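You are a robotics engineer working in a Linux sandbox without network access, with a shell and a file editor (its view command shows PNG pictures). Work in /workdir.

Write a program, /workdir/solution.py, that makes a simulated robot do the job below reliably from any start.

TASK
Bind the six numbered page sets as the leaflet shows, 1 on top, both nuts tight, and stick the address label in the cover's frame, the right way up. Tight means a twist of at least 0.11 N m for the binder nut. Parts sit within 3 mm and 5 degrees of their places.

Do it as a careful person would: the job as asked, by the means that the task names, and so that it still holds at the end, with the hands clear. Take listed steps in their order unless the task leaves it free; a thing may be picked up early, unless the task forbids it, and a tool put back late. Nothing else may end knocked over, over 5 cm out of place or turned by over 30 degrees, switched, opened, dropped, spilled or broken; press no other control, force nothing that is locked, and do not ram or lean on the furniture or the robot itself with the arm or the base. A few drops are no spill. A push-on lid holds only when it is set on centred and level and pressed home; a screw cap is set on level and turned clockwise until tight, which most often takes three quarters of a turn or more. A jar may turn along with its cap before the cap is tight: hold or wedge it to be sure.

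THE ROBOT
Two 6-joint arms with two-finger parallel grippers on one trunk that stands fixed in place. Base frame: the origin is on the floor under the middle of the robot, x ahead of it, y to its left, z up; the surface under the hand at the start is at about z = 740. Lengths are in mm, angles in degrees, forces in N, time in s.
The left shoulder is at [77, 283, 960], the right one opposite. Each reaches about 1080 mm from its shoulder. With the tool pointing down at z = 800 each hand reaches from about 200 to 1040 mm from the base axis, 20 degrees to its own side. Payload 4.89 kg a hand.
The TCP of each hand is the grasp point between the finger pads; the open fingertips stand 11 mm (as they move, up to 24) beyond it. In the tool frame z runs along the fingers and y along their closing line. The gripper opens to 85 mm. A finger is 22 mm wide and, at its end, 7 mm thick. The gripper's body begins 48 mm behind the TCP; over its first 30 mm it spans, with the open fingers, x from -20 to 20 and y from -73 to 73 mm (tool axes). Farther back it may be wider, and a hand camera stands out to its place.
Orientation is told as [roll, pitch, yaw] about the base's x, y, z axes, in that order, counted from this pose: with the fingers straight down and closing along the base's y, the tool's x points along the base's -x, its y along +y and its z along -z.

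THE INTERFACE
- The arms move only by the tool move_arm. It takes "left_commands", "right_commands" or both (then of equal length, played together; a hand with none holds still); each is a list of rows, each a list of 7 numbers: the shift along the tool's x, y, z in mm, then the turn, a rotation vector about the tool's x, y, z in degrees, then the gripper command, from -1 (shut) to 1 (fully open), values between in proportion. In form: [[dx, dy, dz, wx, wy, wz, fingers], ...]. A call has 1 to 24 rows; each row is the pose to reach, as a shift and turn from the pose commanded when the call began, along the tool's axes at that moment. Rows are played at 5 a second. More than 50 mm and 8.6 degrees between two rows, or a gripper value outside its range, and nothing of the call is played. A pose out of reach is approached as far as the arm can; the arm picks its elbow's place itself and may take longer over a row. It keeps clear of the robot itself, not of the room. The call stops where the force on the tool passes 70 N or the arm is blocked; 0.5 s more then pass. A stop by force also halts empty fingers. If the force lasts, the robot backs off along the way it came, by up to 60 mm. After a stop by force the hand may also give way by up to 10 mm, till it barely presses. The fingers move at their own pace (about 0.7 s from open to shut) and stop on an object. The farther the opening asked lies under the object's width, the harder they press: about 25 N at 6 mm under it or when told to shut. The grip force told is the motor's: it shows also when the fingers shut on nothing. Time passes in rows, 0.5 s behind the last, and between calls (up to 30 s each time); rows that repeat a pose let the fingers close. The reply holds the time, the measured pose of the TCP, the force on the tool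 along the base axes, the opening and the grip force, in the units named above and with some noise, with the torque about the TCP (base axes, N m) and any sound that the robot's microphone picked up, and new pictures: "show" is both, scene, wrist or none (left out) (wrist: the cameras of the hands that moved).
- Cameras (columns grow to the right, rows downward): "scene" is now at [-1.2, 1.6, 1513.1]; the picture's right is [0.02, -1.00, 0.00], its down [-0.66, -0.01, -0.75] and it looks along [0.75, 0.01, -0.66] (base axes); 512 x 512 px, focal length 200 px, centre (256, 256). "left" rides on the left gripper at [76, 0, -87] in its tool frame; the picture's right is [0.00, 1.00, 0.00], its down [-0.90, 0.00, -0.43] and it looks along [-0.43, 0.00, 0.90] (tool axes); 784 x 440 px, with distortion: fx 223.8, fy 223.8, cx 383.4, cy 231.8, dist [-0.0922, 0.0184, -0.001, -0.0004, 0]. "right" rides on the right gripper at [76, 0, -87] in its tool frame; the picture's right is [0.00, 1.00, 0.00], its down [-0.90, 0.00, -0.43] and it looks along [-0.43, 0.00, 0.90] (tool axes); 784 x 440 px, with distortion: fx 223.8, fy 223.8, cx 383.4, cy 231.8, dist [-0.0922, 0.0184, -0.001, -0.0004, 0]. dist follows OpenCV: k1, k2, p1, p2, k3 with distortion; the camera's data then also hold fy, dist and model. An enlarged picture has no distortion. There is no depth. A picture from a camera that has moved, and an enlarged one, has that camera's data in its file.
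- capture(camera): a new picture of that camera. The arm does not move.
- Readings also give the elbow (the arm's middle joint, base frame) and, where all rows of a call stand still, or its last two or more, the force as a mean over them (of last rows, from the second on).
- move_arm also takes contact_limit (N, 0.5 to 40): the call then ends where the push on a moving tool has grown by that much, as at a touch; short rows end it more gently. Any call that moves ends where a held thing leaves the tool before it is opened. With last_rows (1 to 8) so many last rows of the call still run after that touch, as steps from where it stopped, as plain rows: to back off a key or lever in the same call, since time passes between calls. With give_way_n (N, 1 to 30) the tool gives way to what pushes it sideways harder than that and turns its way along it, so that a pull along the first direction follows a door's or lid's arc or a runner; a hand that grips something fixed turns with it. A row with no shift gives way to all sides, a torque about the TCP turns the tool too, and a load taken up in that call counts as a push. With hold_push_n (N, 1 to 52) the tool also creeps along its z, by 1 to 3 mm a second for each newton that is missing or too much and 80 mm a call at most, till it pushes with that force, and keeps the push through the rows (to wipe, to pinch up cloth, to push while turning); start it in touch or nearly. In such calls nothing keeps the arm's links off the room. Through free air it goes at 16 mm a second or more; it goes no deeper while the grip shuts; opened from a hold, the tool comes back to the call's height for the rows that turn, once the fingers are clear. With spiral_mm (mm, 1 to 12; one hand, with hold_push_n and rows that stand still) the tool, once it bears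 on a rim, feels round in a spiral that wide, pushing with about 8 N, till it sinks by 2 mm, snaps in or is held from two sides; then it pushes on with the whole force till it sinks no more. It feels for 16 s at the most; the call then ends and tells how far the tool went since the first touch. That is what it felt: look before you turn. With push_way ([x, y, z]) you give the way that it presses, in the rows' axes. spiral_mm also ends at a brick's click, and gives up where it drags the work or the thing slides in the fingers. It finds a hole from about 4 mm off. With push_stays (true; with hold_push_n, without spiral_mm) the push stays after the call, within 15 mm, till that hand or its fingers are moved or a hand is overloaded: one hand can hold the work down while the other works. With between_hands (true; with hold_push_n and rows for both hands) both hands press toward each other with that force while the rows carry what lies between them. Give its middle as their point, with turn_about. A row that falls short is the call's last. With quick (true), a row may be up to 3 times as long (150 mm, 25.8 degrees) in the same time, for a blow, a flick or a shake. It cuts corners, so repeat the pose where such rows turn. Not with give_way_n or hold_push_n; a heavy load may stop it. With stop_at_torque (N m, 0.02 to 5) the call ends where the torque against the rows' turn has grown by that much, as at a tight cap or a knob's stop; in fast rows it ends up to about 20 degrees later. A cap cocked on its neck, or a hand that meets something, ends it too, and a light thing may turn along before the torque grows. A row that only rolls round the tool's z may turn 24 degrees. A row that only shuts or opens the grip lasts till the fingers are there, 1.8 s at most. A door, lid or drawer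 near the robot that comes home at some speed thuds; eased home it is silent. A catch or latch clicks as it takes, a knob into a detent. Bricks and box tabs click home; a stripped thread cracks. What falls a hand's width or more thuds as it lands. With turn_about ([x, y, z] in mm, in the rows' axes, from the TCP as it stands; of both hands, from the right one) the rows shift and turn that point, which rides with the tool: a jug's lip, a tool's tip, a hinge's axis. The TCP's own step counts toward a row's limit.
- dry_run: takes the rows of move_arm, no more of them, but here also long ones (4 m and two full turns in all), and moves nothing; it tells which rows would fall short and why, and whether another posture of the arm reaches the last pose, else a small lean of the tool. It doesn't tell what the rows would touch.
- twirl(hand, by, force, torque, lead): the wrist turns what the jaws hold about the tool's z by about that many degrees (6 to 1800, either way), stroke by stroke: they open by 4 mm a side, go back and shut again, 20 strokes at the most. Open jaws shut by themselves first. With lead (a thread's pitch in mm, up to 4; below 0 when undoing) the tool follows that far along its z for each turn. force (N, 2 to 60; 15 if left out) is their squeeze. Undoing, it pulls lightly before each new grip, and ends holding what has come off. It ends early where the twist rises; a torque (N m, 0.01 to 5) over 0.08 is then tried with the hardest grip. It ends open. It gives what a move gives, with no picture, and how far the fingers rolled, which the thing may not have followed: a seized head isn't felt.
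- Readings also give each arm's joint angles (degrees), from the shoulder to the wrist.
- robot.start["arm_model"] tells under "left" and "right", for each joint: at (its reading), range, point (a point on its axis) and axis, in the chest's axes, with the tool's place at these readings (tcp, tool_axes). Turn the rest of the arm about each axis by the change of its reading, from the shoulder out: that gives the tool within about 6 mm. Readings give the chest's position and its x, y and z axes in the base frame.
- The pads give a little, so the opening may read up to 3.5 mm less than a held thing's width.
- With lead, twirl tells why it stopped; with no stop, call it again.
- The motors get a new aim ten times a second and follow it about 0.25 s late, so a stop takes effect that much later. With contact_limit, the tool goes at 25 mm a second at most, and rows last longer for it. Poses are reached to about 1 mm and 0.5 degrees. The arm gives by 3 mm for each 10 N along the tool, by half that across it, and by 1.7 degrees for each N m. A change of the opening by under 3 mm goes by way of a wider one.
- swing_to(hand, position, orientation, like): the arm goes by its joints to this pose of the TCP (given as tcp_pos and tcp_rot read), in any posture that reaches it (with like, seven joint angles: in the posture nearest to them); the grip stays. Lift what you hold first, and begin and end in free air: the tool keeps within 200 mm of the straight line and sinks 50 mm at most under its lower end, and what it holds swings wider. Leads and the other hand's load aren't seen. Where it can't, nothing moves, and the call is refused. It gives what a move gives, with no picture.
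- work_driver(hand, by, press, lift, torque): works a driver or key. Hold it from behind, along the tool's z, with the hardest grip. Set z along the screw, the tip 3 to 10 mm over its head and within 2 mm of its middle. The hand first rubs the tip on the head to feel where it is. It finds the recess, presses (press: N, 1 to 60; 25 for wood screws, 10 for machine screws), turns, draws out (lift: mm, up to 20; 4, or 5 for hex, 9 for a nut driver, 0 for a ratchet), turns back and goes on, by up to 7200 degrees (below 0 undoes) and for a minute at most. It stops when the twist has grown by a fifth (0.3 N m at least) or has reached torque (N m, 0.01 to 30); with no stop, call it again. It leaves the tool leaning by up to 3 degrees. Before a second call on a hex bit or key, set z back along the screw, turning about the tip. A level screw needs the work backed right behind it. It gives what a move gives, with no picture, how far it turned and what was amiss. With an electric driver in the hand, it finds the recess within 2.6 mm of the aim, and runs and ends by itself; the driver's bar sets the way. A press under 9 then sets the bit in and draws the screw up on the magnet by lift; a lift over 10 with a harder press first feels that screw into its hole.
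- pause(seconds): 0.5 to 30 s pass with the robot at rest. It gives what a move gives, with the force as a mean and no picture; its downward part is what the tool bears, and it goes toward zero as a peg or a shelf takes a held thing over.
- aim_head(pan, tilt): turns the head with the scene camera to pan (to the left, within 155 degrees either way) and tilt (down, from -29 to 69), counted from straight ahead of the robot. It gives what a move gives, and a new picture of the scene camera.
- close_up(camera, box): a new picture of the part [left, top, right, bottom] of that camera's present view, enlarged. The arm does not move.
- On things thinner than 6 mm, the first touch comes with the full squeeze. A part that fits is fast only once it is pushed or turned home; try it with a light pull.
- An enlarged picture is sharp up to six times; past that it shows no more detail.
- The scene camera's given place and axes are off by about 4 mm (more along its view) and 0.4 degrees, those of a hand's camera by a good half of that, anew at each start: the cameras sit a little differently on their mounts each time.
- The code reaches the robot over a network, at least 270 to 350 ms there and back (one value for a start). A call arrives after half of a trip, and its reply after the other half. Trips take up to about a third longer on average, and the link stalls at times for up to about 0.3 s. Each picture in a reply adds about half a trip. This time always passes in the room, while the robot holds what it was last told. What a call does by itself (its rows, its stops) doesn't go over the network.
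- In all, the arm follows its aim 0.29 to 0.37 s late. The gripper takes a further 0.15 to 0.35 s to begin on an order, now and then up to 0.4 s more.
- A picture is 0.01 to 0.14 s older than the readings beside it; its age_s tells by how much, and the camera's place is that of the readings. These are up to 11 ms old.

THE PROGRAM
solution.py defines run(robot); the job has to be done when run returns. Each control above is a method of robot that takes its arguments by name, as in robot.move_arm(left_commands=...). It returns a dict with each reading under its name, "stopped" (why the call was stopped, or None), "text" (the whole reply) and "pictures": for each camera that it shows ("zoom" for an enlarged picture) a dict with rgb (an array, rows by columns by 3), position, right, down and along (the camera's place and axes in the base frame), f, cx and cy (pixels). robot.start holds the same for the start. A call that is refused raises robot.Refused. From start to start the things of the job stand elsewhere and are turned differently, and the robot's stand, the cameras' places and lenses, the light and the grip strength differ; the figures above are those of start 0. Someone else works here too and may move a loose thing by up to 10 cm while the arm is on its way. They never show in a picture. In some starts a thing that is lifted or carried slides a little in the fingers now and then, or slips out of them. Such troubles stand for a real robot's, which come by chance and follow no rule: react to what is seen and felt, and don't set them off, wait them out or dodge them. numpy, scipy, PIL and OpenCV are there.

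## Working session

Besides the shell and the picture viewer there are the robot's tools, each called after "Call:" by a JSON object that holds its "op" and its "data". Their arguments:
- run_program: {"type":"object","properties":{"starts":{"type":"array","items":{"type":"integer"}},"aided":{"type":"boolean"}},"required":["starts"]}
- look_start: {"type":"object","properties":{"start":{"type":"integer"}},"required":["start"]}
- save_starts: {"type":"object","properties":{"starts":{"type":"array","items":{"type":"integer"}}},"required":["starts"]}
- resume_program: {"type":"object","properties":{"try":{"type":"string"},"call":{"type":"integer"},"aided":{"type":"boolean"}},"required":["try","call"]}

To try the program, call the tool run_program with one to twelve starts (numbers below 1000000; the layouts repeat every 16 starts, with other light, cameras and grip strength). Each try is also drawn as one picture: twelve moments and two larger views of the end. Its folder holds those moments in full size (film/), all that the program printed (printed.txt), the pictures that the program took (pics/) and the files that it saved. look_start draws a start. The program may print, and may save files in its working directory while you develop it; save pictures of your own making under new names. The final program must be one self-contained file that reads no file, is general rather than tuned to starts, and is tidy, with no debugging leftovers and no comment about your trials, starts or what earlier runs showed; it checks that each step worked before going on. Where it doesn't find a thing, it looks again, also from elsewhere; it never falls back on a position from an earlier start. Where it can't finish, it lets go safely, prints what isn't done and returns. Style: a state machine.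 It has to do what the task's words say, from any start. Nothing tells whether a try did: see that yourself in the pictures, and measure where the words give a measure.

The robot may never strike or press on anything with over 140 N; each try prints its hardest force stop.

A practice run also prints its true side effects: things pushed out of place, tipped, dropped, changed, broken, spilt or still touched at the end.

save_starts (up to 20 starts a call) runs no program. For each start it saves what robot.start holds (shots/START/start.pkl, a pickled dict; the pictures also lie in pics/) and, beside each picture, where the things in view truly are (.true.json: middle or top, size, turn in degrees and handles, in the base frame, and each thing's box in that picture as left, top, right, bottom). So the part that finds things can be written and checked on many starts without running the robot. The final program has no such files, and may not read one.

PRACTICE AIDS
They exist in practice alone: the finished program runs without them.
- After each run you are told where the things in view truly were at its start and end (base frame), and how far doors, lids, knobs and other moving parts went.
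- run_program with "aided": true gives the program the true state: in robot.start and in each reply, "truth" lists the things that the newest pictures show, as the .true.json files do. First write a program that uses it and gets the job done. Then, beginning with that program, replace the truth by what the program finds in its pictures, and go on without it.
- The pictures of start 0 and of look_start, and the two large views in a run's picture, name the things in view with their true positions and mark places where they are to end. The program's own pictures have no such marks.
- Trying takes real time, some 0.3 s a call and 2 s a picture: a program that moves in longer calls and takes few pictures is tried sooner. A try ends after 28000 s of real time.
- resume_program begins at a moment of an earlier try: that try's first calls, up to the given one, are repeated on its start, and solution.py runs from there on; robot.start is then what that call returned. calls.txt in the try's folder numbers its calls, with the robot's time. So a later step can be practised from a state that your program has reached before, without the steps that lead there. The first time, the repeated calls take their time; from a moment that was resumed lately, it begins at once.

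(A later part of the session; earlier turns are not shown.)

```bash
cd /workdir; sed -n 1,360p src/d_job.py
```

```text
# ---------------------------------------------------------------- the job

# A loose part: how it is found, its sizes, and its shape as spheres along its x axis.
Kind = namedtuple("Kind", "name shape turns thick width opening spheres")
CLAMP_BAR = Kind("clamp bar", BAR, 90, BAR_THICK, BAR_WIDTH, 30.0, [(a, 0, 5, 9) for a in range(-66, 67, 22)])
BINDER_NUT = Kind("nut", NUT, 0, NUT_THICK, NUT_WIDTH, 38.0, [(0, 0, 7, 10)])

# A way to hold a part: the hand, its pose counted from the part, where it takes the part,
# and the heading at which it sets it on the binder.
Grasp = namedtuple("Grasp", "hand grip pick heading")


def nearer_hand(point):
    return min((RIGHT, LEFT), key=lambda hand: norm(point - SHOULDER[hand]))


def spheres_at(pose, kind):
    return np.array([(*pose.at(*sphere[:3]), sphere[3]) for sphere in kind.spheres])


def approach(hand, pose):
    """The corridor along the fingers."""
    return corridor(hand, pose, -pose.R[:, 2])


class Job:
    """The state machine. Each state does one step, checks it and returns the next state."""

    def __init__(self, robot):
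        self.rig = Rig(robot)
        self.posts = None           # midway between the posts' tips, x away from the robot
        self.rack = self.slots = None
        self.label = None
        self.grasp = None           # how the part in hand is held
        self.calibrated = False
        self.sheets_on = 0
        self.bar_on = False
        self.nuts_on = self.nuts_tight = 0
        self.label_on = False

    def run(self):
        state, setbacks = self.survey, Counter()
        while state:
            try:
                state = state()
            except Setback as setback:
                print(f"{state.__name__}: {setback}")
                step = tuple(self.undone())
                setbacks[step] += 1
                if state == self.finish:
                    break
                state = self.recover if setbacks[step] < 4 else self.finish
        undone = self.undone()
        print("Not done: " + ", ".join(undone) if undone else "The binder is bound and labelled.")

    def undone(self):
        steps = [sheet.name for sheet in SHEETS[self.sheets_on:]] + ["clamp bar"] * (not self.bar_on)
        return steps + ["nut"] * (2 - self.nuts_tight) + ["label"] * (not self.label_on)

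    def next_step(self):
        if not self.calibrated:
            return self.survey
        if self.sheets_on < len(SHEETS):
            return self.thread_sheet if self.grasp else self.pick_sheet
        if not self.label:
            return self.find_feeder
        if not self.bar_on:
            return self.set_bar if self.grasp else self.pick_bar
        if self.nuts_tight < self.nuts_on:
            return self.turn_nut
        if self.nuts_on < 2:
            return self.set_nut if self.grasp else self.pick_nut
        if not self.label_on:
            return self.lay_label if self.grasp else self.peel_label
        return self.finish

    def recover(self):
        """Take stock of what is in hand, draw empty hands back and go on from there."""
        rig = self.rig
        rig.call("pause", seconds=1.0)
        if self.grasp and self.nuts_tight < 2 and rig.width(self.grasp.hand) < 0.9:
            print("The part has slipped out of the fingers.")
            self.grasp = None
        for hand in (LEFT, RIGHT):
            if not (self.grasp and self.grasp.hand == hand):
                rig.withdraw(hand)
        return self.next_step()

    def finish(self):
        """Set down whatever is still in hand, and put both hands out of the way."""
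        rig = self.rig
        if self.grasp:
            rig.lower(self.grasp.hand, rig.pose(self.grasp.hand).p[2] - TABLE, 4, step=5)
        for hand in (LEFT, RIGHT):
            rig.withdraw(hand)
        rig.park(LEFT, RIGHT)
        return None

    # ------------------------------------------------------------ finding things

    def overviews(self):
        """Pictures of the table with the point each one shows: from the head, then from the hands."""
        rig = self.rig
        rig.park(LEFT, RIGHT)
        for y in (-150, -500, 200, 500):
            point = vec(860, y, 770)
            yield rig.look("scene", point, 330), point
        middle = self.posts.p[1] if self.posts else 0.0
        for x, aside in ((980, -30), (900, -330), (700, -150), (900, 300), (700, 200), (780, -560)):
            point = vec(x, middle + aside, TABLE)
            hand = nearer_hand(point)
            if rig.visit(hand, point, -150, 400, 24):
                yield rig.look(hand, point, 260), point

    def candidates(self, shape, height, angles, least):
        """Places on the table that look like a shape, found view by view."""
        for picture, point in self.overviews():
            for hit in find(picture, shape, level(*point[:2], height), (290, 250), angles, 3):
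                if hit.score > least:
                    yield hit.pose

    def survey(self):
        rig = self.rig
        for hand in (LEFT, RIGHT):
            rig.move(hand, within_reach(hand, rig.aim[hand].at_height(1160)), rig.home(hand))
        rig.aim_head(0, 42)
        binder = next(self.candidates(BINDER, BACK_COVER, span(15, 1), 0.5), None)
        if not binder:
            raise Setback("the binder is not in sight")
        self.set_posts(binder.at_height(POST_RIM) @ level(POST_BEHIND))
        behind = (binder @ level(220)).at_height(TABLE)
        leaflet = find(rig.look("scene", behind.p, 420), LEAFLET, behind, (120, 220), span(30, 3))[0]
        if leaflet.score > 0.5:
            rig.obstacles["leaflet"] = Box(leaflet.pose @ Pose(vec(60, 0, 128), turn(Y, 20)), vec(15, 215, 145))
        for side in (1, -1):
            around = binder @ level(-100, 310 * side)
            rack = find_rack(rig.look("scene", around.at(100, 0, 80), 300), around, (130, 170))
            if rack:
                self.set_rack(*rack)
                return self.calibrate
        raise Setback("the rack's tabs are not in sight")

    def set_posts(self, posts):
        self.posts = posts
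        self.rig.obstacles.update(cradle=block(posts, 29, -90, 122, 808),
                                  stack=block(posts, 14, -154, 107, COVER_TOP + 1, 795),
                                  posts=block(posts, 12, -12, 54, 843))

    def set_rack(self, rack, slots):
        self.rack, self.slots = rack, slots
        full = self.sheets_on < len(SHEETS)
        self.rig.obstacles["rack"] = block(rack, 230, -30, 108 if full else 75, 936 if full else 815)

    def calibrate(self):
        """Learn how each hand's camera sits, and with it the exact places of the posts and the rack."""
        rig = self.rig
        self.calibrate_camera(LEFT)
        middle = self.rack.at_height(915).at(3 * SLOT_PITCH, 0, 0)
        rig.travel(LEFT, Pose(middle + self.rack.R @ vec(-170, 0, 165), tool_axes(self.rack.yaw, 10, 0)))
        rack = find_rack(rig.look(LEFT, middle, 130), self.rack, (45, 45))
        if not rack or rack[1] != self.slots:
            raise Setback("the head and the hand read the tabs differently")
        self.set_rack(*rack)
        self.calibrate_camera(RIGHT)
        self.calibrated = True
        return self.pick_sheet

    def calibrate_camera(self, hand):
        rig = self.rig
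        rig.mount[hand] = level()
        sightings = []
        for view in ((90, 165, 15), (-90, 165, 15), WATCHING):
            if not rig.visit(hand, self.posts.p, *view):
                raise Setback("the posts are out of reach")
            picture = rig.look(hand, self.posts.p, 55 if sightings else 70)
            tips = find_post_tips(picture, self.posts, 12 if sightings else 25)
            if not tips:
                raise Setback("the posts are not in sight")
            sightings.append((picture.camera, tips))
            self.set_posts(pair_pose(*tips, Z))
        rig.mount[hand], posts = fit_mount(sightings, self.posts)
        self.set_posts(posts)

    def follow_posts(self, picture):
        """The binder has some play in its cradle, so the posts are measured anew for each part."""
        tips = find_post_tips(picture, self.posts, 6)
        NOTE("posts", tips and pair_pose(*tips, Z).p - self.posts.p, tips and norm(tips[1] - tips[0]))
        if tips and abs(norm(tips[1] - tips[0]) - 2 * POST_ASIDE) < 1.5:
            self.set_posts(pair_pose(*tips, Z))

    # ------------------------------------------------------------ page sets and cover

    def over_posts(self, height, behind=0.0):
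        """A sheet's pose with its holes at a height over the posts and its held edge raised."""
        return self.posts.at_height(height) @ Pose(behind * X, turn(Y, 13))

    def watch_posts(self):
        """Have the right hand look down on the posts."""
        rig = self.rig
        view = rig.viewpoint(RIGHT, self.posts.p, *WATCHING)
        if norm(view.p - rig.pose(RIGHT).p) > 25:
            rig.travel(RIGHT, view)

    def pick_sheet(self):
        rig = self.rig
        self.watch_posts()
        slot = self.slots[self.sheets_on]
        top = (self.rack @ level(slot * SLOT_PITCH - 2)).at_height(FIRST_SLOT_TOP + slot * SLOT_RISE)
        standing = top @ Pose((HOLE_INSET - SHEET_DEPTH) * Z, turn(Y, 90))

        def lifted(shift, lean):
            foot = standing.at(HOLE_INSET, 0, 0) + top.R @ shift
            return Pose(foot, top.R @ turn(Y, 90 - lean)) @ level(-HOLE_INSET)

        for aslant in (0, 10, 20, 30):
            axes = turn(X, -aslant) @ tool_axes(0, 0, 90)
            pick = top @ Pose(-18.5 * Z - FINGERTIP * axes[:, 2], axes)
            if reachable(LEFT, lifted(20 * Z, 1.5) @ standing.inverse() @ pick, 8):
                break
        hovers = [top @ Pose(shift, turn(Y, -lean)) @ top.inverse() @ pick
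                  for shift, lean in ((vec(-30, 0, 95), 18), (vec(0, 0, 42), 6))]
        rig.opening[LEFT] = 18.0
        rig.travel(LEFT, within_reach(LEFT, hovers[0]))
        rig.move(LEFT, hovers[1])
        if rig.touch(LEFT, pick, 8, step=15) is not None:
            raise Setback("the fingers met something over the rack")
        if not 0.9 < rig.fingers(LEFT, 0) < 4.5:
            raise Setback("no sheet is between the fingers")
        self.grasp = Grasp(LEFT, standing.inverse() @ rig.pose(LEFT), pick, self.posts.yaw)
        ways = [lifted(vec(*shift), lean) for shift, lean in (
            ((0, 0, 20), 1.5), ((0, 0, 44), 4), ((6, 0, 80), 10), ((5, 0, 125), 25), ((0, 0, 185), 45))]
        ways += [self.posts.at_height(height) @ Pose(vec(x, y, 0), turn(Y, slope))
                 for x, y, height, slope in ((-175, 200, 970, 25), (-175, 60, 950, 14), (-130, 0, 875, 13))]
        ways.append(self.over_posts(852, -30))
        rig.move(LEFT, *[within_reach(LEFT, way @ self.grasp.grip) for way in ways])
        return self.thread_sheet

    def measure_sheet(self):
        """Hold the sheet just short of the posts, and see where both are. Returns the grip."""
        rig = self.rig
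        hover = self.over_posts(850, -30) @ self.grasp.grip
        if norm(hover.p - rig.pose(LEFT).p) > 8:
            rig.move(LEFT, rig.aim[LEFT].at_height(hover.p[2]), hover, step=10)
        face = rig.pose(LEFT) @ self.grasp.grip.inverse() @ level(z=SHEET_THICK / 2)
        picture = rig.look(RIGHT, (face.p + self.posts.p) / 2, 65)
        self.follow_posts(picture)
        holes = find_holes(picture, face, 18, 10)
        if not holes:
            raise Setback("the sheet's holes are not in sight")
        NOTE("holes", holes.p - face.p, holes.yaw - face.yaw)
        self.grasp = self.grasp._replace(grip=(holes @ level(z=-SHEET_THICK / 2)).inverse() @ rig.pose(LEFT))
        return self.grasp.grip

    def thread_sheet(self):
        rig = self.rig
        self.watch_posts()
        for offset in ((0, 0), (0, 0), (-1.3, 0), (1.3, 0), (0, 1.3), (0, -1.3)):
            grip = self.measure_sheet()
            rig.move(LEFT, self.over_posts(844, -12) @ grip)
            rig.settle(LEFT, self.over_posts(840.5) @ level(*offset) @ grip, grip.inverse().p)
            free = rig.torque(LEFT, rig.pose(LEFT).p)
            rig.shift(LEFT, -14 * Z, step=3, rest=2)
            if abs((rig.torque(LEFT, rig.pose(LEFT).p) - free) @ self.posts.R[:, 1]) < 0.15:
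                break
        else:
            raise Setback("the holes do not go over the posts")
        low = self.over_posts(BACK_COVER + self.sheets_on * SHEET_THICK + 2.5)
        rig.shift(LEFT, (low.p[2] - 826.5) * Z, step=4)
        rig.fingers(LEFT, 10)
        self.grasp = None
        clear = low @ level(-50) @ grip
        rig.move(LEFT, clear, step=10)
        raised = self.posts.R @ turn(Y, 15) @ self.posts.R.T @ clear.R
        rig.move(LEFT, Pose(clear.p + self.posts.R @ vec(-90, 60, 100), raised))
        return self.check_sheet

    def check_sheet(self):
        sheet = SHEETS[self.sheets_on]
        height = BACK_COVER + (self.sheets_on + 1) * SHEET_THICK
        place = (self.posts @ level(HOLE_INSET - SHEET_DEPTH / 2)).at_height(height)
        picture = self.rig.look(RIGHT, place.p, 125)
        hit = find(picture, lying(sheet), place, 15, span(6, 1))[0]
        NOTE("sheet", sheet.name, hit.score, hit.pose.p - place.p, hit.pose.yaw - place.yaw)
        if hit.score < 0.35 or norm(hit.pose.p - place.p) > 5:
            raise Setback(f"{sheet.name} does not lie in its place")
        self.follow_posts(picture)
        self.sheets_on += 1
        self.set_rack(self.rack, self.slots)
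        return self.next_step()

    # ------------------------------------------------------------ picking loose parts

    def find_feeder(self):
        for label in self.candidates(LABEL, LABEL_ON_FEEDER, span(60, 3), 0.67):
            self.set_label(label)
            return self.pick_bar
        raise Setback("the label is not in sight")

    def set_label(self, label):
        self.label = label
        self.rig.obstacles["feeder"] = block(label, 112, -14, 62, 816)
        self.rig.obstacles["label"] = Box(label, vec(36, 52, 2))

    def measure(self, kind, hand, guess, reach):
        """The exact pose of a part that lies within reach of a guess, or None."""
        picture = self.rig.look(hand, guess.p, kind.shape.half[0] / 2 + reach + 10)
        top = guess.at_height(TABLE + kind.thick)
        rough = find(picture, kind.shape, top.moved(-2 * Z), reach, span(kind.turns, 3))[0]
        top = rough.pose.at_height(top.p[2])
        if kind is BINDER_NUT:
            hole = find(picture, NUT_HOLE, top, 6)[0]
            exact = hole.pose if hole.score > 0.3 else None
        else:
            holes = find_holes(picture, top @ level(yaw=-90), 14, 5)
            exact = holes and holes @ level(yaw=90)
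        NOTE(kind.name, rough.score, rough.pose.p, exact and exact.p, exact and exact.yaw)
        return exact.at_height(TABLE) if exact and rough.score > 1.3 else None

    def locate(self, kind):
        """Search the table for a part, and make sure of it with a close look."""
        for guess in self.candidates(kind.shape, TABLE + 0.7 * kind.thick, span(kind.turns, 3), 1.75):
            hand = nearer_hand(guess.p)
            if self.rig.visit(hand, guess.p, -150, 220, 27):
                part = self.measure(kind, hand, guess, 45)
                if part:
                    return part
        raise Setback(f"the {kind.name} is not to be found")

    def seat(self, kind, heading):
        """Where the bar or the next nut is to be set on."""
        if kind is CLAMP_BAR:
            return level(*self.posts.p[:2], COVER_TOP, heading)
        return level(*self.posts.at(0, POST_ASIDE * (1 if self.nuts_tight else -1), 0)[:2], NUT_START, heading)

    def pinches(self, kind, part):
        """Ways to pinch a part, the handiest first: the hand, the grip, the part's pose and headings to set it on."""
        if kind is CLAMP_BAR:
            for tilt, hand, end in itertools.product((15, 5, 25, 35), (RIGHT, LEFT), (0, 180)):
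                yield hand, pinch(tilt, 180), part @ level(yaw=end), self.posts.yaw + vec(90, -90)
            return
        choices = itertools.product((RIGHT, LEFT), (0, 10, 18, 25, 32, 40), (0, 180), span(165, 15))
        for hand, tilt, spin, aside in sorted(
                choices, key=lambda c: c[1] + abs(c[3]) / 10 + c[2] / 40 + 12 * (c[0] == LEFT)):
            yield (hand, pinch(tilt, spin), level(*part.p, outward(hand, part.p) + aside),
                   outward(hand, self.seat(kind, 0).p) + vec(0, -25, 25))

    def plan_pick(self, kind, part):
        """The first pinch that the arm reaches with room to spare, else the roomiest; or None."""
        best, best_room = None, 5.0
        for hand, grip, lying_at, headings in self.pinches(kind, part):
            ways = approach(hand, lying_at @ grip)
            headings = [heading for heading in headings
                        if all(reachable(hand, (self.seat(kind, heading) @ grip).moved(rise * Z)) for rise in (0, 28))]
            if headings and all(reachable(hand, way) for way in ways[:2]):
                rows = [ways[0], *route(hand, ways[0], ways[1:], 15)]
                room = min(self.rig.room(rows, kind.opening), self.rig.room(rows, 0, spheres_at(grip.inverse(), kind)) + 5)
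                if room > best_room:
                    best, best_room = Grasp(hand, grip, ways[0], headings[0]), room
            if best_room > 10:
                break
```

```bash
cd /workdir; sed -n 361,700p src/d_job.py; cat src/z_dev.py
```

```text
        return best

    def drag_paths(self, kind, part):
        """Shifts that slide a part into the open: back from the binder, along it, then any way."""
        spheres, boxes = spheres_at(level(), kind) * (1, 1, 1, 0.8), self.rig.obstacles.values()
        paths = [np.cumsum([0 * X, back * X, aside * Y, length * turn(Z, angle) @ X], axis=0)
                 for back, aside, length, angle in itertools.product(
                     (0, 55), span(320, 64), (70, 110, 150), range(0, 360, 20))]
        paths.sort(key=lambda path: np.linalg.norm(np.diff(path, axis=0), axis=1).sum()
                   + 10 * max(880, norm((part.p + path[-1] - SHOULDER[RIGHT])[:2])))
        least = min(5, clearance([part], spheres, boxes) - 1)
        for path in paths:
            places = [part.moved(shift) for shift in polyline(path)]
            if (spheres_at(places[-1], kind)[:, 0].min() > self.posts.p[0] - TABLE_EDGE + 35
                    and clearance(places[-1:], spheres, boxes) > 20 and clearance(places, spheres, boxes) > least):
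                yield path

    def presses(self, kind, part):
        """The hands and poses that can put shut fingertips on top of a part."""
        spots = sorted((0.94 * sphere[0] for sphere in kind.spheres), key=abs)
        for tilt, along, hand, aside, spin in itertools.product(
                range(12, 62, 8), spots, (RIGHT, LEFT), (0, -25, 25), (90, 180)):
            point = part.at(along, 0, kind.thick)
            press = pressing(point, tool_axes(outward(hand, point) + aside, tilt, spin))
            if reachable(hand, press) and self.rig.room(approach(hand, press), 0) > 8:
                yield hand, press

    def plan_drag(self, kind, part):
        """The hand, its pose on the part, and shifts that bring the part within reach or at least nearer."""
        presses, paths = list(self.presses(kind, part)), list(self.drag_paths(kind, part))
        enough = (path for path in paths[:30] if self.plan_pick(kind, part.moved(path[-1])))
        for path in itertools.chain(enough, paths):
            for hand, press in presses:
                rows = [press.moved(shift) for shift in polyline([*path, path[-1] + 40 * Z])]
                if self.rig.room(rows, 0) > 8 and all(reachable(hand, press.moved(shift)) for shift in path):
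                    return hand, press, path[1:]
        raise Setback(f"the {kind.name} is out of reach")

    def drag(self, kind, part):
        """Slide a part that cannot be pinched where it lies, with the fingertips on top of it."""
        rig = self.rig
        hand, press, shifts = self.plan_drag(kind, part)
        NOTE("drag", hand, press.p, shifts)
        ways = approach(hand, press)
        rig.park(other(hand))
        rig.opening[hand] = 0.0
        rig.travel(hand, ways[4])
        rig.move(hand, ways[3], ways[2], ways[1], press.moved(7 * Z))
        if rig.touch(hand, press.moved(-5 * Z), 3) is None:
            raise Setback(f"the {kind.name} is not under the fingertips")
        rig.wipe(hand, [rig.aim[hand].moved(shift) for shift in shifts], 6)
        rig.move(hand, within_reach(hand, rig.aim[hand].moved(40 * Z)))

    def pick_part(self, kind):
        rig = self.rig
        for _ in range(4):
            part = self.locate(kind)
            grasp = self.plan_pick(kind, part)
            if grasp:
                break
            self.drag(kind, part)
        else:
            raise Setback(f"the {kind.name} is still out of reach")
        hand, ways = grasp.hand, approach(grasp.hand, grasp.pick)
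        rig.park(other(hand))
        rig.opening[hand] = kind.opening
        rig.travel(hand, ways[4])
        rig.move(hand, ways[3], ways[2])
        part = grasp.pick @ grasp.grip.inverse()
        seen = self.measure(kind, hand, part, 25)
        if not seen or norm(seen.p - part.p) > 8 or norm(turn_vector(part.R.T @ seen.R)) > 8:
            raise Setback(f"the {kind.name} has been moved")
        ways = approach(hand, seen @ grasp.grip)
        rig.move(hand, ways[1])
        if (rig.touch(hand, ways[0], 6, step=5) or 0) > 3:
            raise Setback("the fingers came down on something")
        if abs(rig.fingers(hand, 0) - kind.width + 0.8) > 2.5:
            raise Setback(f"the {kind.name} is not between the fingers")
        too_high = (rig.pose(hand) @ grasp.grip.inverse()).p[2] - TABLE
        self.grasp = grasp._replace(grip=grasp.grip.moved(too_high * Z), pick=ways[0])
        rig.move(hand, *ways[1:], step=30)

    def set_on(self, kind, goal, depth):
        """Lower the part in hand over the post tips until it has sunk by a depth, and let go of it."""
        rig = self.rig
        hand, grip = self.grasp[:2]

        def sunk():
            NOTE("sunk", POST_TOP - (rig.pose(hand) @ grip.inverse()).p[2], (rig.pose(hand) @ grip.inverse()).p - goal.p)
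            return POST_TOP - (rig.pose(hand) @ grip.inverse()).p[2]

        hover = goal.at_height(POST_TOP + 4) @ grip
        rig.move(hand, hover.moved(5 * Z))
        rig.settle(hand, hover, grip.inverse().p)
        rig.lower(hand, depth + 8, 4, step=2)
        if sunk() < 1.8:
            rig.feel_for_hole(hand)
        if sunk() < depth - 1.2:
            rig.move(hand, hover.moved(5 * Z))
            raise Setback(f"the {kind.name} does not go over the post")
        rig.fingers(hand, kind.opening)
        self.grasp = None
        rig.move(hand, *corridor(hand, rig.aim[hand])[1:3])

    # ------------------------------------------------------------ clamp bar

    def pick_bar(self):
        self.pick_part(CLAMP_BAR)
        return self.set_bar

    def set_bar(self):
        rig = self.rig
        hand, grip, _, heading = self.grasp
        beside = (self.seat(CLAMP_BAR, heading) @ grip).moved(self.posts.R @ vec(-60, 0, 26))
        rig.travel(hand, corridor(hand, beside)[2], spheres_at(grip.inverse(), CLAMP_BAR))
        rig.move(hand, beside)
        face = rig.pose(hand) @ grip.inverse() @ level(z=BAR_THICK, yaw=-90)
        holes = find_holes(rig.look(hand, face.p, 55), face, 14, 2)
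        if not holes:
            raise Setback("the bar's holes are not in sight")
        NOTE("bar in hand", face.inverse().at(*holes.p), holes.yaw - face.yaw)
        self.grasp = self.grasp._replace(grip=(holes @ level(z=-BAR_THICK, yaw=90)).inverse() @ rig.pose(hand))
        seat = self.seat(CLAMP_BAR, self.posts.yaw + 90 * np.sign(math.sin(math.radians(heading - self.posts.yaw))))
        self.set_on(CLAMP_BAR, seat, POST_TOP - COVER_TOP - 1.5)
        top = seat.moved(BAR_THICK * Z)
        picture = rig.look(hand, top.p, 75)
        hit = find(picture, BAR_ON_COVER, top, 10, span(4, 1))[0]
        NOTE("bar on", hit.score, hit.pose.p - top.p, hit.pose.yaw - top.yaw)
        if hit.score < 0.5 or norm(hit.pose.p - top.p) > 6:
            raise Setback("the bar does not lie on the cover")
        self.follow_posts(picture)
        self.bar_on = True
        return self.pick_nut

    # ------------------------------------------------------------ nuts

    def pick_nut(self):
        self.pick_part(BINDER_NUT)
        return self.set_nut

    def set_nut(self):
        rig = self.rig
        hand, grip, _, heading = self.grasp
        ways = corridor(hand, self.seat(BINDER_NUT, heading) @ grip)
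        rig.travel(hand, ways[3], spheres_at(grip.inverse(), BINDER_NUT))
        rig.move(hand, ways[2], ways[1])
        top = rig.pose(hand) @ grip.inverse() @ level(z=NUT_THICK)
        hole = find(rig.look(hand, top.p, 25), NUT_HOLE, top, 8)[0]
        NOTE("nut in hand", hole.score, top.inverse().at(*hole.pose.p))
        if hole.score < 0.3:
            raise Setback("the nut's hole is not in sight")
        self.grasp = self.grasp._replace(grip=grip.moved(-top.inverse().at(*hole.pose.p)))
        self.set_on(BINDER_NUT, self.seat(BINDER_NUT, heading), POST_TOP - NUT_START)
        self.follow_nut(hand, NUT_START)
        self.nuts_on += 1
        return self.turn_nut

    def follow_nut(self, hand, height):
        """See that the nut sits on its post at this height, and where the post now is."""
        top = self.seat(BINDER_NUT, 0).at_height(height + NUT_THICK)
        hole = find(self.rig.look(hand, top.p, 25), NUT_HOLE, top, 6)[0]
        NOTE("nut on post", hole.score, hole.pose.p - top.p)
        if hole.score < 0.3:
            raise Setback("the nut is not on its post")
        self.set_posts(self.posts.moved(hole.pose.p - top.p))

    def plan_strokes(self, post):
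        """The hand, its grip and the headings between which it can turn the nut."""
        hands = sorted((RIGHT, LEFT), key=lambda hand: norm(self.rig.pose(hand).p - post))
        for tilt, hand in itertools.product((0, 8, 14, 20, 26, 32), hands):
            middle, grip = outward(hand, post), pinch(tilt, 0)
            for half in (120, 90, 60):
                poses = [level(*post[:2], NUT_START, middle + aside) @ grip for aside in span(half, 15)]
                if (all(reachable(hand, pose, 8) for pose in poses)
                        and self.rig.room([pose.moved(20 * Z) for pose in poses], BINDER_NUT.opening) > 8):
                    return hand, grip, middle + half, middle - half
        raise Setback("no hand can turn the nut")

    def turn_nut(self):
        rig = self.rig
        post = self.seat(BINDER_NUT, 0).p
        hand, grip, first, last = self.plan_strokes(post)
        middle, seated = (first + last) / 2, COVER_TOP + BAR_THICK
        turned = 0.0

        def holding(heading):
            sunk = THREAD_PITCH * (turned + first - heading) / 360
            return level(*post[:2], max(seated, NUT_START - sunk), heading) @ grip

        def arc(start, end, pitch):
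            return [holding(angle) for angle in np.linspace(start, end, math.ceil(abs(end - start) / pitch) + 1)[1:]]

        def stroke():
            """Grip the nut and turn it, slowly once it resists. Returns the heading reached and whether it is tight."""
            if abs(rig.fingers(hand, 0) - NUT_WIDTH + 0.8) > 3:
                raise Setback("the nut is not between the fingers")
            heading, firm, slack = first, 0, 3
            while heading > last + 6 and firm < 4:
                if slack >= 3:
                    if not rig.play(hand, route(hand, rig.aim[hand], arc(heading, last, 8)), stop_at_torque=0.13):
                        return last, False
                    heading, slack = middle + (level(yaw=-middle) @ rig.pose(hand) @ grip.inverse()).yaw, 0
                heading -= 6
                rig.move(hand, holding(heading), rest=3)
                twist = rig.torque(hand, post)[2]
                NOTE("creep", turned + first - heading, twist)
                firm += int(twist > TIGHT) + int(twist > 1.6 * TIGHT)
                slack = slack + 1 if twist < TIGHT / 2.5 else 0
            return heading, firm >= 4

        rig.park(other(hand))
        rig.opening[hand] = BINDER_NUT.opening
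        ways = corridor(hand, holding(first))
        rig.travel(hand, ways[2])
        rig.move(hand, ways[1])
        rig.move(hand, ways[0], step=8, rest=3)
        while turned < 10 * 360:
            heading, tight = stroke()
            rig.fingers(hand, BINDER_NUT.opening)
            if tight:
                rig.move(hand, *corridor(hand, rig.aim[hand])[1:3])
                self.follow_nut(hand, seated)
                self.nuts_tight += 1
                return self.next_step()
            turned += first - heading
            rig.follow(hand, arc(heading, first, 22) + [holding(first)] * 3, quick=True)
        raise Setback("the nut turns without getting tight")

    # ------------------------------------------------------------ label

    def frame(self):
        return (self.posts @ level(-FRAME_AHEAD)).at_height(COVER_TOP)

    def fingertip_pose(self, frame):
        """A function that puts the left hand's shut fingertips at a point over the frame."""
        for tilt in range(12, 45, 3):
            axes = tool_axes(outward(LEFT, frame.p), tilt, -90)
            if reachable(LEFT, Pose(frame.at(30, -42, 20) - FINGERTIP * axes[:, 2], axes), 8):
                break
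        return lambda *point: pressing(frame.at(*point), axes)

    def label_view(self):
        return self.rig.viewpoint(LEFT, self.frame().p, -150, 215, 18)

    def peel_label(self):
        rig = self.rig
        rig.visit(RIGHT, self.label.p, 90, 210, 15)
        picture = rig.look(RIGHT, self.label.p, 130)
        rough = find(picture, LABEL, self.label, 110, span(45, 3))[0]
        exact = find(rig.look(RIGHT, rough.pose.p, 70), LABEL_EDGES, rough.pose, 8, span(5, 0.5))[0]
        NOTE("label", rough.score, exact.score, exact.pose.p, exact.pose.yaw)
        if rough.score < 0.6 or exact.score < 0.4:
            raise Setback("the label is not where it was")
        self.set_label(exact.pose)
        axes = tool_axes(0, 72, 90)
        grip = Pose(vec(-11.3, -45, -0.7) - 30 * axes[:, 2], axes)
        pick = self.label @ grip
        standoff = self.label @ level(-45) @ grip
        rig.opening[RIGHT] = 24.0
        rig.travel(RIGHT, self.label @ level(-70, 0, 90) @ grip)
        rig.move(RIGHT, self.label @ level(-55, 0, 45) @ grip)
        again = find(rig.look(RIGHT, self.label.p, 60), LABEL_EDGES, self.label, 10, span(4, 1))[0]
        NOTE("label again", again.score, again.pose.p - self.label.p, again.pose.yaw - self.label.yaw)
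        if again.score < 0.35 or norm(again.pose.p - self.label.p) > 6:
            raise Setback("the feeder has been moved")
        rig.move(RIGHT, standoff)
        rig.move(RIGHT, pick, step=10)
        rig.fingers(RIGHT, 0)
        for rise in (3, 6, 12):
            rig.move(RIGHT, pick.moved(rise * Z), step=1.5)
        if rig.force(RIGHT)[2] < -4:
            raise Setback("the label does not come off")
        rig.move(RIGHT, pick.moved(70 * Z), step=10)
        self.grasp = Grasp(RIGHT, grip, pick, self.posts.yaw)
        return self.lay_label

    def lay_label(self):
        rig = self.rig
        frame, grip = self.frame(), self.grasp.grip
        rig.opening[LEFT] = 85.0
        rig.travel(LEFT, self.label_view())
        hit = find(rig.look(LEFT, frame.p, 65), FRAME, frame, 8, span(4, 0.5))[0]
        NOTE("frame", hit.score, hit.pose.p - frame.p, hit.pose.yaw - frame.yaw)
        frame = hit.pose
        tip = self.fingertip_pose(frame)
        wanted = frame @ level(-1.0, 1.2, 1.5)
        aim = frame @ level(-1.0 + TEST, 2.5 + TEST, 10, 0.5)
        rig.move(RIGHT, aim @ level(-70, -60, 60) @ grip, aim @ level(z=36) @ grip)
        for _ in range(4):
            rig.move(RIGHT, aim @ grip, step=6)
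            hit = find(rig.look(LEFT, frame.p, 65), LABEL_CORNER, wanted, 15, span(12, 0.5))[0]
            NOTE("corner", hit.score, frame.inverse().at(*hit.pose.p), hit.pose.yaw - frame.yaw)
            if norm(hit.pose.p - wanted.p) < 1.0 and abs(hit.pose.yaw - wanted.yaw) < 1.6:
                break
            aim = wanted @ hit.pose.inverse() @ aim
        rig.opening[LEFT] = 0.0
        rig.move(LEFT, within_reach(LEFT, tip(0, 35, 70)), tip(0, 20, 16))
        rig.lower(LEFT, 20, 3)
        rig.play(LEFT, [rig.aim[LEFT]] * 6, hold_push_n=6, push_stays=True)
        rig.fingers(RIGHT, 5)
        self.grasp = None
        held = rig.aim[RIGHT]
        rig.move(RIGHT, held @ level(z=-25), step=3)
        rig.move(RIGHT, held @ level(z=-70), (held @ level(z=-110)).moved(frame.R @ vec(0, -120, 60)))
        self.label = frame
        return self.press_label

    def press_label(self):
        rig = self.rig
        frame = self.label
        tip = self.fingertip_pose(frame)
        for aside in (20, 0, -20, -39, 39):
            rig.move(LEFT, rig.aim[LEFT].moved(8 * Z), tip(-24, aside, 8), tip(-24, aside, 1), step=15)
            rig.wipe(LEFT, [tip(27, aside, 0)], 6)
        rig.move(LEFT, rig.aim[LEFT].moved(15 * Z), within_reach(LEFT, tip(0, 35, 70)))
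        rig.opening[LEFT] = 85.0
        rig.move(LEFT, self.label_view())
        return self.inspect

    def inspect(self):
        rig = self.rig
        picture = rig.look(LEFT, self.label.p, 70)
        frame = find(picture, FRAME, self.label, 8, span(4, 0.5))[0]
        label = find(picture, LABEL_EDGES, frame.pose.moved(0.3 * Z), 10, span(8, 0.5))[0]
        NOTE("end", frame.score, label.score, frame.pose.inverse().at(*label.pose.p), label.pose.yaw - frame.pose.yaw)
        self.label_on = True
        return self.finish


TEST = 2.5


def run(robot):
    Job(robot).run()


# ---- dev tail
import pickle, traceback, base64
np.set_printoptions(precision=2, suppress=True, linewidth=200)
LOG = open('log.txt', 'w')
NCALL = [0]
def NOTE(*a):
    print('   #', *[round(v, 3) if isinstance(v, float) else v for v in a], file=LOG, flush=True)
_call = Rig.call
def call(self, control, **kw):
    r = _call(self, control, **kw)
    NCALL[0] += 1
    hs = [h for h in (LEFT, RIGHT) if h + '_commands' in kw]
    if hs:
        h = hs[0]
        print(NCALL[0], r['time'], h[0], len(kw[h + '_commands']), r[h + '_tcp_pos'], r[h + '_tcp_rot'], 'F', r[h + '_contact_force'], 'T', r[h + '_ft_torque'], 'w', r[h + '_width'],
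              (r['stopped'] or '')[:110], *[l for l in r['text'].split('\n') if 'sound' in l.lower() or 'microphone' in l.lower()], file=LOG, flush=True)
    else:
        print(NCALL[0], r.get('time'), control, kw.get('camera', ''), *([r[kw['camera'] + k] for k in ('_tcp_pos', '_tcp_rot')] if kw.get('camera', 'scene') != 'scene' else []), file=LOG, flush=True)
    for t in self.now.pop('truth', []) if self.now is not self.robot.start else []:
        key = (t['name'], tuple(t['centre']), t['yaw'], t['tilt'])
        if key not in SEEN:
            SEEN.add(key); print('      T', *key, t['foot_top_z'], file=LOG, flush=True)
    return r
SEEN = set()
Rig.call = call
def wrap(name):
    f = getattr(Job, name)
    def g(self):
        print('==', name, 'after call', NCALL[0], file=LOG, flush=True)
        d = {k: v for k, v in self.__dict__.items() if k != 'rig'}
        r = {k: v for k, v in self.rig.__dict__.items() if k not in ('robot', 'now', 'lens')}
        r['lens'] = {c: {k: (v if k != 'rgb' else v.shape) for k, v in l.items()} for c, l in self.rig.lens.items()}
        with np.printoptions(precision=6, threshold=99999, linewidth=99999):
            print(NCALL[0], repr((name, d, r)).replace('\n', ' '), file=open('states.txt', 'a'))
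        try:
            return f(self)
        except Setback as e:
            print('!! SETBACK', name, e, file=LOG, flush=True); raise
    g.__name__ = name
    setattr(Job, name, g)
for n in STATES if 'STATES' in globals() else 'recover finish survey calibrate pick_sheet thread_sheet check_sheet find_feeder pick_bar set_bar pick_nut set_nut turn_nut peel_label lay_label press_label inspect'.split():
    if hasattr(Job, n): wrap(n)
array = np.array
float32 = np.float32
RESUME = None
def run(robot):
    if RESUME:
        robot.start = {**robot.pause(seconds=0.5), 'pictures': {}}
    job = Job(robot)
    if RESUME:
        NCALL[0], (name, d, r) = RESUME
        NCALL[0] += 1
        for l in r['lens'].values(): l['rgb'] = np.zeros(l['rgb'], np.uint8)
        job.__dict__.update(d); job.rig.__dict__.update(r)
        job.survey = getattr(job, name)
    job.run()
```

```bash
cd /workdir; ls runs | tail -12; for s in 1 10 14 5 3 12; do echo "--- $s"; grep -E "SETBACK|creep|# holes|# sheet|# posts" runs/035_start$s/log.txt | awk '{printf "%s |", $0} END {print ""}' | sed 's/   # //g' | cut -c1-2600; done
```

```text
034_start0
034_start1
034_start10
034_start14
034_start3
034_start7
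035_start1
035_start10
035_start12
035_start14
035_start3
035_start5
--- 1
posts [ 0.18 -0.24  0.  ] 80.113 |holes [ 0.03  0.21 -1.8 ] 0.123 |sheet page set 6 0.754 [-1.56 -0.5   0.  ] 0.0 |posts [-2.06 -0.06  0.  ] 79.958 |posts [-0.17 -0.01  0.  ] 79.962 |holes [ 0.23 -0.08 -3.29] 0.073 |sheet page set 5 0.785 [-0.09 -0.52  0.  ] 0.0 |posts [-0.66 -0.12  0.  ] 79.283 |posts [ 0.39 -0.08  0.  ] 79.953 |holes [-0.56  0.26 -3.1 ] 0.079 |sheet page set 4 0.698 [ 0.61 -0.56  0.  ] 0.0 |posts [ 0.5  -0.06  0.  ] 80.205 |posts [-0.11 -0.06  0.  ] 80.006 |holes [-0.65 -0.22 -3.19] 0.141 |sheet page set 3 0.6 [-0.01 -0.08  0.  ] 0.0 |posts [-0.4   0.27  0.  ] 79.326 |posts [0.27 0.12 0.  ] 79.898 |holes [-0.49  0.78 -2.7 ] 0.213 |sheet page set 2 0.601 [0.31 0.69 0.  ] 0.0 |posts [-0.36  0.35  0.  ] 79.259 |posts [ 0.44 -0.5   0.  ] 79.746 |holes [-0.13  0.56 -2.64] 0.112 |sheet page set 1 0.672 [0.48 0.15 0.  ] 0.0 |posts [-0.23  0.12  0.  ] 79.239 |posts [ 0.18 -0.06  0.  ] 79.82 |holes [-0.64  0.86 -2.44] 0.11 |sheet front cover 0.657 [0.85 0.   0.  ] 0.0 |posts [0.35 0.08 0.  ] 80.18 |posts [ 0.42 -0.47  0.  ] 79.964 |creep 2194.385 0.037 |creep 2200.385 0.089 |creep 2206.385 0.145 |creep 2212.385 0.129 |creep 2218.385 0.222 |creep 2208.921 0.07 |creep 2214.921 0.08 |creep 2220.921 0.09 |creep 2226.921 0.11 |creep 2232.921 0.17 |creep 2238.921 0.17 |creep 2244.921 0.159 |creep 2250.921 0.281 |
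--- 10
posts [ 0.01 -0.05  0.  ] 80.046 |holes [ 0.5  -0.17 -3.48] 0.256 |sheet page set 6 0.673 [-0.68  0.17  0.  ] 0.0 |posts [-1.16  0.06  0.  ] 79.677 |posts [ 0.11 -0.05  0.  ] 79.848 |holes [ 0.33 -0.58 -4.27] 0.056 |sheet page set 5 0.733 [0.03 0.38 0.  ] 0.0 |posts [-0.76  0.49  0.  ] 79.667 |posts [0.24 0.04 0.  ] 79.849 |holes [-0.09 -0.14 -4.23] 0.216 |sheet page set 4 0.659 [-0.02 -0.11  0.  ] 0.0 |posts [-0.54  0.15  0.  ] 79.654 |posts [ 0.01 -0.15  0.  ] 79.776 |holes [ 0.08 -0.38 -3.02] 0.09 |sheet page set 3 0.616 [0.3  0.18 0.  ] 0.0 |posts [-0.13  0.23  0.  ] 79.303 |posts [ 0.13 -0.06  0.  ] 79.668 |holes [-0.24 -0.2  -3.6 ] 0.029 |sheet page set 2 0.564 [-0.12  0.13  0.  ] 0.0 |posts [-0.17  0.09  0.  ] 79.439 |posts [ 0.19 -0.07  0.  ] 79.726 |holes [ 0.24 -0.32 -3.32] 0.155 |sheet page set 1 0.613 [-0.11  0.52  0.  ] 0.0 |posts [-0.25  0.27  0.  ] 79.81 |posts [0.31 0.06 0.  ] 79.865 |holes [ 0.16  0.63 -2.38] 0.186 |sheet front cover 0.632 [0.54 0.25 0.  ] 0.0 |posts [ 0.11 -0.07  0.  ] 80.125 |posts [ 0.13 -0.19  0.  ] 79.796 |creep 2218.343 0.02 |creep 2224.343 0.16 |creep 2230.343 0.12 |creep 2236.343 0.049 |creep 2242.343 0.12 |creep 2248.343 0.159 |creep 2254.343 0.15 |creep 2260.343 0.199 |creep 2203.266 0.07 |creep 2209.266 0.12 |creep 2215.266 0.04 |creep 2221.266 0.03 |creep 2227.266 0.0 |creep 2246.066 0.11 |creep 2252.066 0.161 |creep 2258.066 0.15 |creep 2264.066 0.25 |
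--- 14
!! SETBACK calibrate the posts are not in sight |posts [ 0.19 -0.01  0.  ] 80.156 |holes [ 1.14  0.48 -3.46] -0.17 |sheet page set 6 0.637 [-0.91 -1.34  0.  ] 0.0 |posts None None |posts [-0.75 -0.14  0.  ] 79.747 |holes [ 0.26  0.36 -3.5 ] 0.04 |sheet page set 5 0.656 [-0.2  -1.12  0.  ] 0.0 |posts [-0.74  0.14  0.  ] 79.155 |posts [ 0.29 -0.08  0.  ] 79.629 |holes [-0.04  0.04 -3.83] 0.181 |posts [ 0.01 -0.02  0.  ] 79.715 |holes [-0.16  0.09 -0.65] -0.49 |sheet page set 4 0.541 [1.71 0.08 0.  ] 0.0 |posts [0.62 0.18 0.  ] 79.058 |!! SETBACK pick_sheet stopped in row 7 (left hand): the held thing left the tool; the commanded pose is now the measured one |posts [-0.03 -0.3   0.  ] 79.659 |holes [-0.1   0.09 -3.04] -0.028 |sheet page set 3 0.493 [ 1.13 -1.69  0.  ] 0.0 |posts [ 0.97 -0.77  0.  ] 79.322 |posts [0.37 0.05 0.  ] 79.621 |holes [ 0.27  0.29 -3.4 ] -0.245 |sheet page set 2 0.454 [-0.67  0.39  0.  ] 0.0 |posts [-0.42  0.26  0.  ] 79.597 |posts [0.05 0.08 0.  ] 79.643 |holes [ 0.33  0.38 -3.88] -0.178 |sheet page set 1 0.55 [-0.19  0.46  0.  ] 0.0 |posts [-0.26  0.08  0.  ] 79.468 |posts [0.23 0.02 0.  ] 79.754 |holes [-0.32  0.79 -2.42] -0.08 |sheet front cover 0.632 [-0.89 -0.86  0.  ] 0.0 |posts [ 0.55 -0.38  0.  ] 80.221 |posts [-0.83 -0.69  0.  ] 78.95 |creep 2185.793 0.089 |creep 2191.793 0.087 |creep 2197.793 0.11 |creep 2203.793 0.06 |creep 2209.793 0.171 |creep 2215.793 0.14 |creep 2221.793 0.201 |creep 2216.257 0.082 |creep 2222.257 0.057 |creep 2228.257 0.087 |creep 2234.257 0.16 |creep 2240.257 0.211 |creep 2246.257 0.171 |
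--- 5
posts [ 0.12 -0.09  0.  ] 80.165 |holes [ 0.17  1.21 -2.6 ] -0.089 |sheet page set 6 0.552 [-1.9   0.66  0.  ] 0.0 |posts [-2.58  0.68  0.  ] 79.608 |posts [ 0.17 -0.08  0.  ] 79.858 |holes [ 0.36  1.22 -2.76] 0.11 |sheet page set 5 0.704 [-0.26 -0.25  0.  ] 0.0 |posts [-0.98  0.04  0.  ] 79.424 |!! SETBACK pick_sheet stopped in row 7 (left hand): the held thing left the tool; the commanded pose is now the measured one |posts [ 0.15 -0.11  0.  ] 79.823 |holes [ 2.85  1.41 -4.12] -0.331 |sheet page set 4 0.657 [ 0.52 -1.27  0.  ] 0.0 |posts [-0.53  0.12  0.  ] 79.217 |posts [ 0.12 -0.15  0.  ] 79.646 |holes [ 2.75  1.14 -4.08] 0.039 |sheet page set 3 0.571 [ 0.41 -0.52  0.  ] 0.0 |posts [-0.11  0.07  0.  ] 78.798 |posts [ 0.02 -0.01  0.  ] 79.477 |holes [-0.32  1.34 -3.72] -0.179 |sheet page set 2 0.501 [ 0.83 -1.3   0.  ] 0.0 |posts [ 0.26 -0.09  0.  ] 79.266 |posts [0.12 0.   0.  ] 79.607 |holes [-0.52  1.26 -4.45] -0.115 |sheet page set 1 0.493 [ 0.15 -0.91  0.  ] 0.0 |posts [-0.34 -0.01  0.  ] 79.302 |posts [ 0.06 -0.01  0.  ] 79.662 |holes [-0.15  2.39 -1.98] -0.061 |sheet front cover 0.58 [ 0.76 -0.37  0.  ] 0.0 |posts [0.6  0.03 0.  ] 80.11 |posts [-0.64 -0.91  0.  ] 78.86 |!! SETBACK set_nut stopped in row 1 (right hand): the held thing left the tool; the commanded pose is now the measured one |creep 2205.441 0.05 |creep 2211.441 0.08 |creep 2217.441 0.09 |creep 2223.441 0.109 |creep 2229.441 0.1 |creep 2235.441 0.14 |creep 2241.441 0.18 |creep 2247.441 0.19 |creep 2253.441 0.201 |creep 2400.45 0.12 |creep 2421.9 0.099 |creep 2427.9 0.158 |creep 2433.9 0.139 |creep 2439.9 0.248 |!! SETBACK peel_label stopped in row 5 (right hand): the arm was blocked (forearm on something outside); the commanded pose is now the measured one |!! SETBACK peel_label stopped in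 row 5 (right hand): the arm was blocked; the commanded pose is now the measured one |!! SETBACK peel_label stopped in row 5 (right hand): the arm was blocked; the commanded pose is now the measured one |
--- 3
posts [-0.11 -0.03  0.  ] 80.191 |holes [-0.08  0.58 -2.79] -0.059 |sheet page set 6 0.619 [-1.19 -0.17  0.  ] 0.0 |posts [-1.46  0.12  0.  ] 79.685 |posts [0.47 0.06 0.  ] 79.838 |holes [ 0.01  0.13 -3.4 ] 0.057 |sheet page set 5 0.747 [-1.05 -0.27  0.  ] 0.0 |posts [-0.76  0.1   0.  ] 79.306 |posts [ 0.36 -0.16  0.  ] 79.806 |holes [ 0.29 -0.01 -2.57] -0.257 |sheet page set 4 0.678 [0.67 0.61 0.  ] 0.0 |posts [-0.08  0.33  0.  ] 79.466 |posts [ 0.07 -0.06  0.  ] 79.598 |holes [ 0.16  0.33 -2.18] -0.118 |sheet page set 3 0.564 [0.71 0.64 0.  ] 0.0 |posts [ 0.57 -0.13  0.  ] 79.014 |posts [-0.   -0.05  0.  ] 79.676 |holes [-0.03  0.3  -2.63] -0.164 |sheet page set 2 0.519 [0.06 0.27 0.  ] 0.0 |posts [-0.18  0.14  0.  ] 79.018 |posts [ 0.36 -0.19  0.  ] 79.866 |holes [ 0.15 -0.2  -2.23] -0.23 |sheet page set 1 0.527 [-0.81  0.56  0.  ] 0.0 |posts [-0.64  0.19  0.  ] 79.176 |posts [ 0.29 -0.16  0.  ] 79.852 |holes [ 0.13  0.53 -0.87] 0.017 |sheet front cover 0.614 [0.59 0.37 0.  ] 0.0 |posts [0.42 0.06 0.  ] 80.154 |posts [0.08 0.34 0.  ] 80.109 |creep 2211.794 0.05 |creep 2217.794 0.1 |creep 2223.794 0.12 |creep 2229.794 0.1 |creep 2235.794 0.139 |creep 2241.794 0.08 |creep 2247.794 0.177 |creep 2253.794 0.19 |creep 2259.794 0.19 |!! SETBACK pick_nut the nut is not between the fingers |!! SETBACK pick_nut the nut is not to be found |!! SETBACK pick_nut the nut is not to be found |!! SETBACK pick_nut the nut is not to be found |
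--- 12
posts [-0.04 -0.05  0.  ] 80.03 |holes [-0.03  0.91 -2.86] -0.04 |sheet page set 6 0.695 [-0.91 -0.48  0.  ] 0.0 |posts [-1.23 -0.18  0.  ] 79.84 |posts [0.   0.01 0.  ] 79.971 |holes [-0.27  0.59 -3.56] 0.041 |sheet page set 5 0.758 [-0.52  0.19  0.  ] 0.0 |posts [-0.64 -0.07  0.  ] 79.68 |posts [ 0.09 -0.05  0.  ] 79.955 |holes [-0.14  0.2  -4.45] -0.147 |sheet page set 4 0.693 [ 0.1  -0.05  0.  ] 0.0 |posts [-0.62  0.01  0.  ] 78.978 |posts [0.36 0.03 0.  ] 79.93 |holes [ 3.08 -0.01 -4.88] 0.001 |sheet page set 3 0.585 [-1.66  0.02  0.  ] 0.0 |posts [-0.48 -0.02  0.  ] 78.705 |posts [-0.11 -0.14  0.  ] 79.561 |holes [-0.37  0.73 -3.85] -0.055 |sheet page set 2 0.576 [0.03 0.65 0.  ] 0.0 |posts [-0.09 -0.05  0.  ] 78.65 |posts [0.32 0.02 0.  ] 79.762 |holes [-0.28  0.18 -4.14] -0.133 |sheet page set 1 0.622 [-0.12 -0.35  0.  ] 0.0 |posts [-0.29 -0.05  0.  ] 78.813 |posts [ 0.2  -0.08  0.  ] 79.795 |holes [-0.03  1.18 -2.9 ] 0.147 |sheet front cover 0.634 [0.26 0.64 0.  ] 0.0 |posts [0.24 0.11 0.  ] 79.895 |posts [-0.6   0.03  0.  ] 79.66 |creep 2172.209 0.02 |creep 2178.209 0.061 |creep 2184.209 0.001 |creep 2190.209 0.049 |creep 2196.209 0.101 |creep 2202.209 0.117 |creep 2208.209 0.108 |creep 2214.209 0.11 |creep 2220.209 0.149 |creep 2226.209 0.182 |creep 2232.209 0.153 |creep 2238.209 0.222 |creep 2202.284 0.101 |creep 2208.284 0.13 |creep 2214.284 0.07 |creep 2220.284 -0.05 |creep 2226.284 0.129 |creep 2232.284 0.091 |creep 2238.284 0.141 |creep 2244.284 0.191 |!! SETBACK peel_label the label does not come off |!! SETBACK peel_label the label is not where it was |!! SETBACK peel_label the label is not where it was |!! SETBACK peel_label the label is not where it was |
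```

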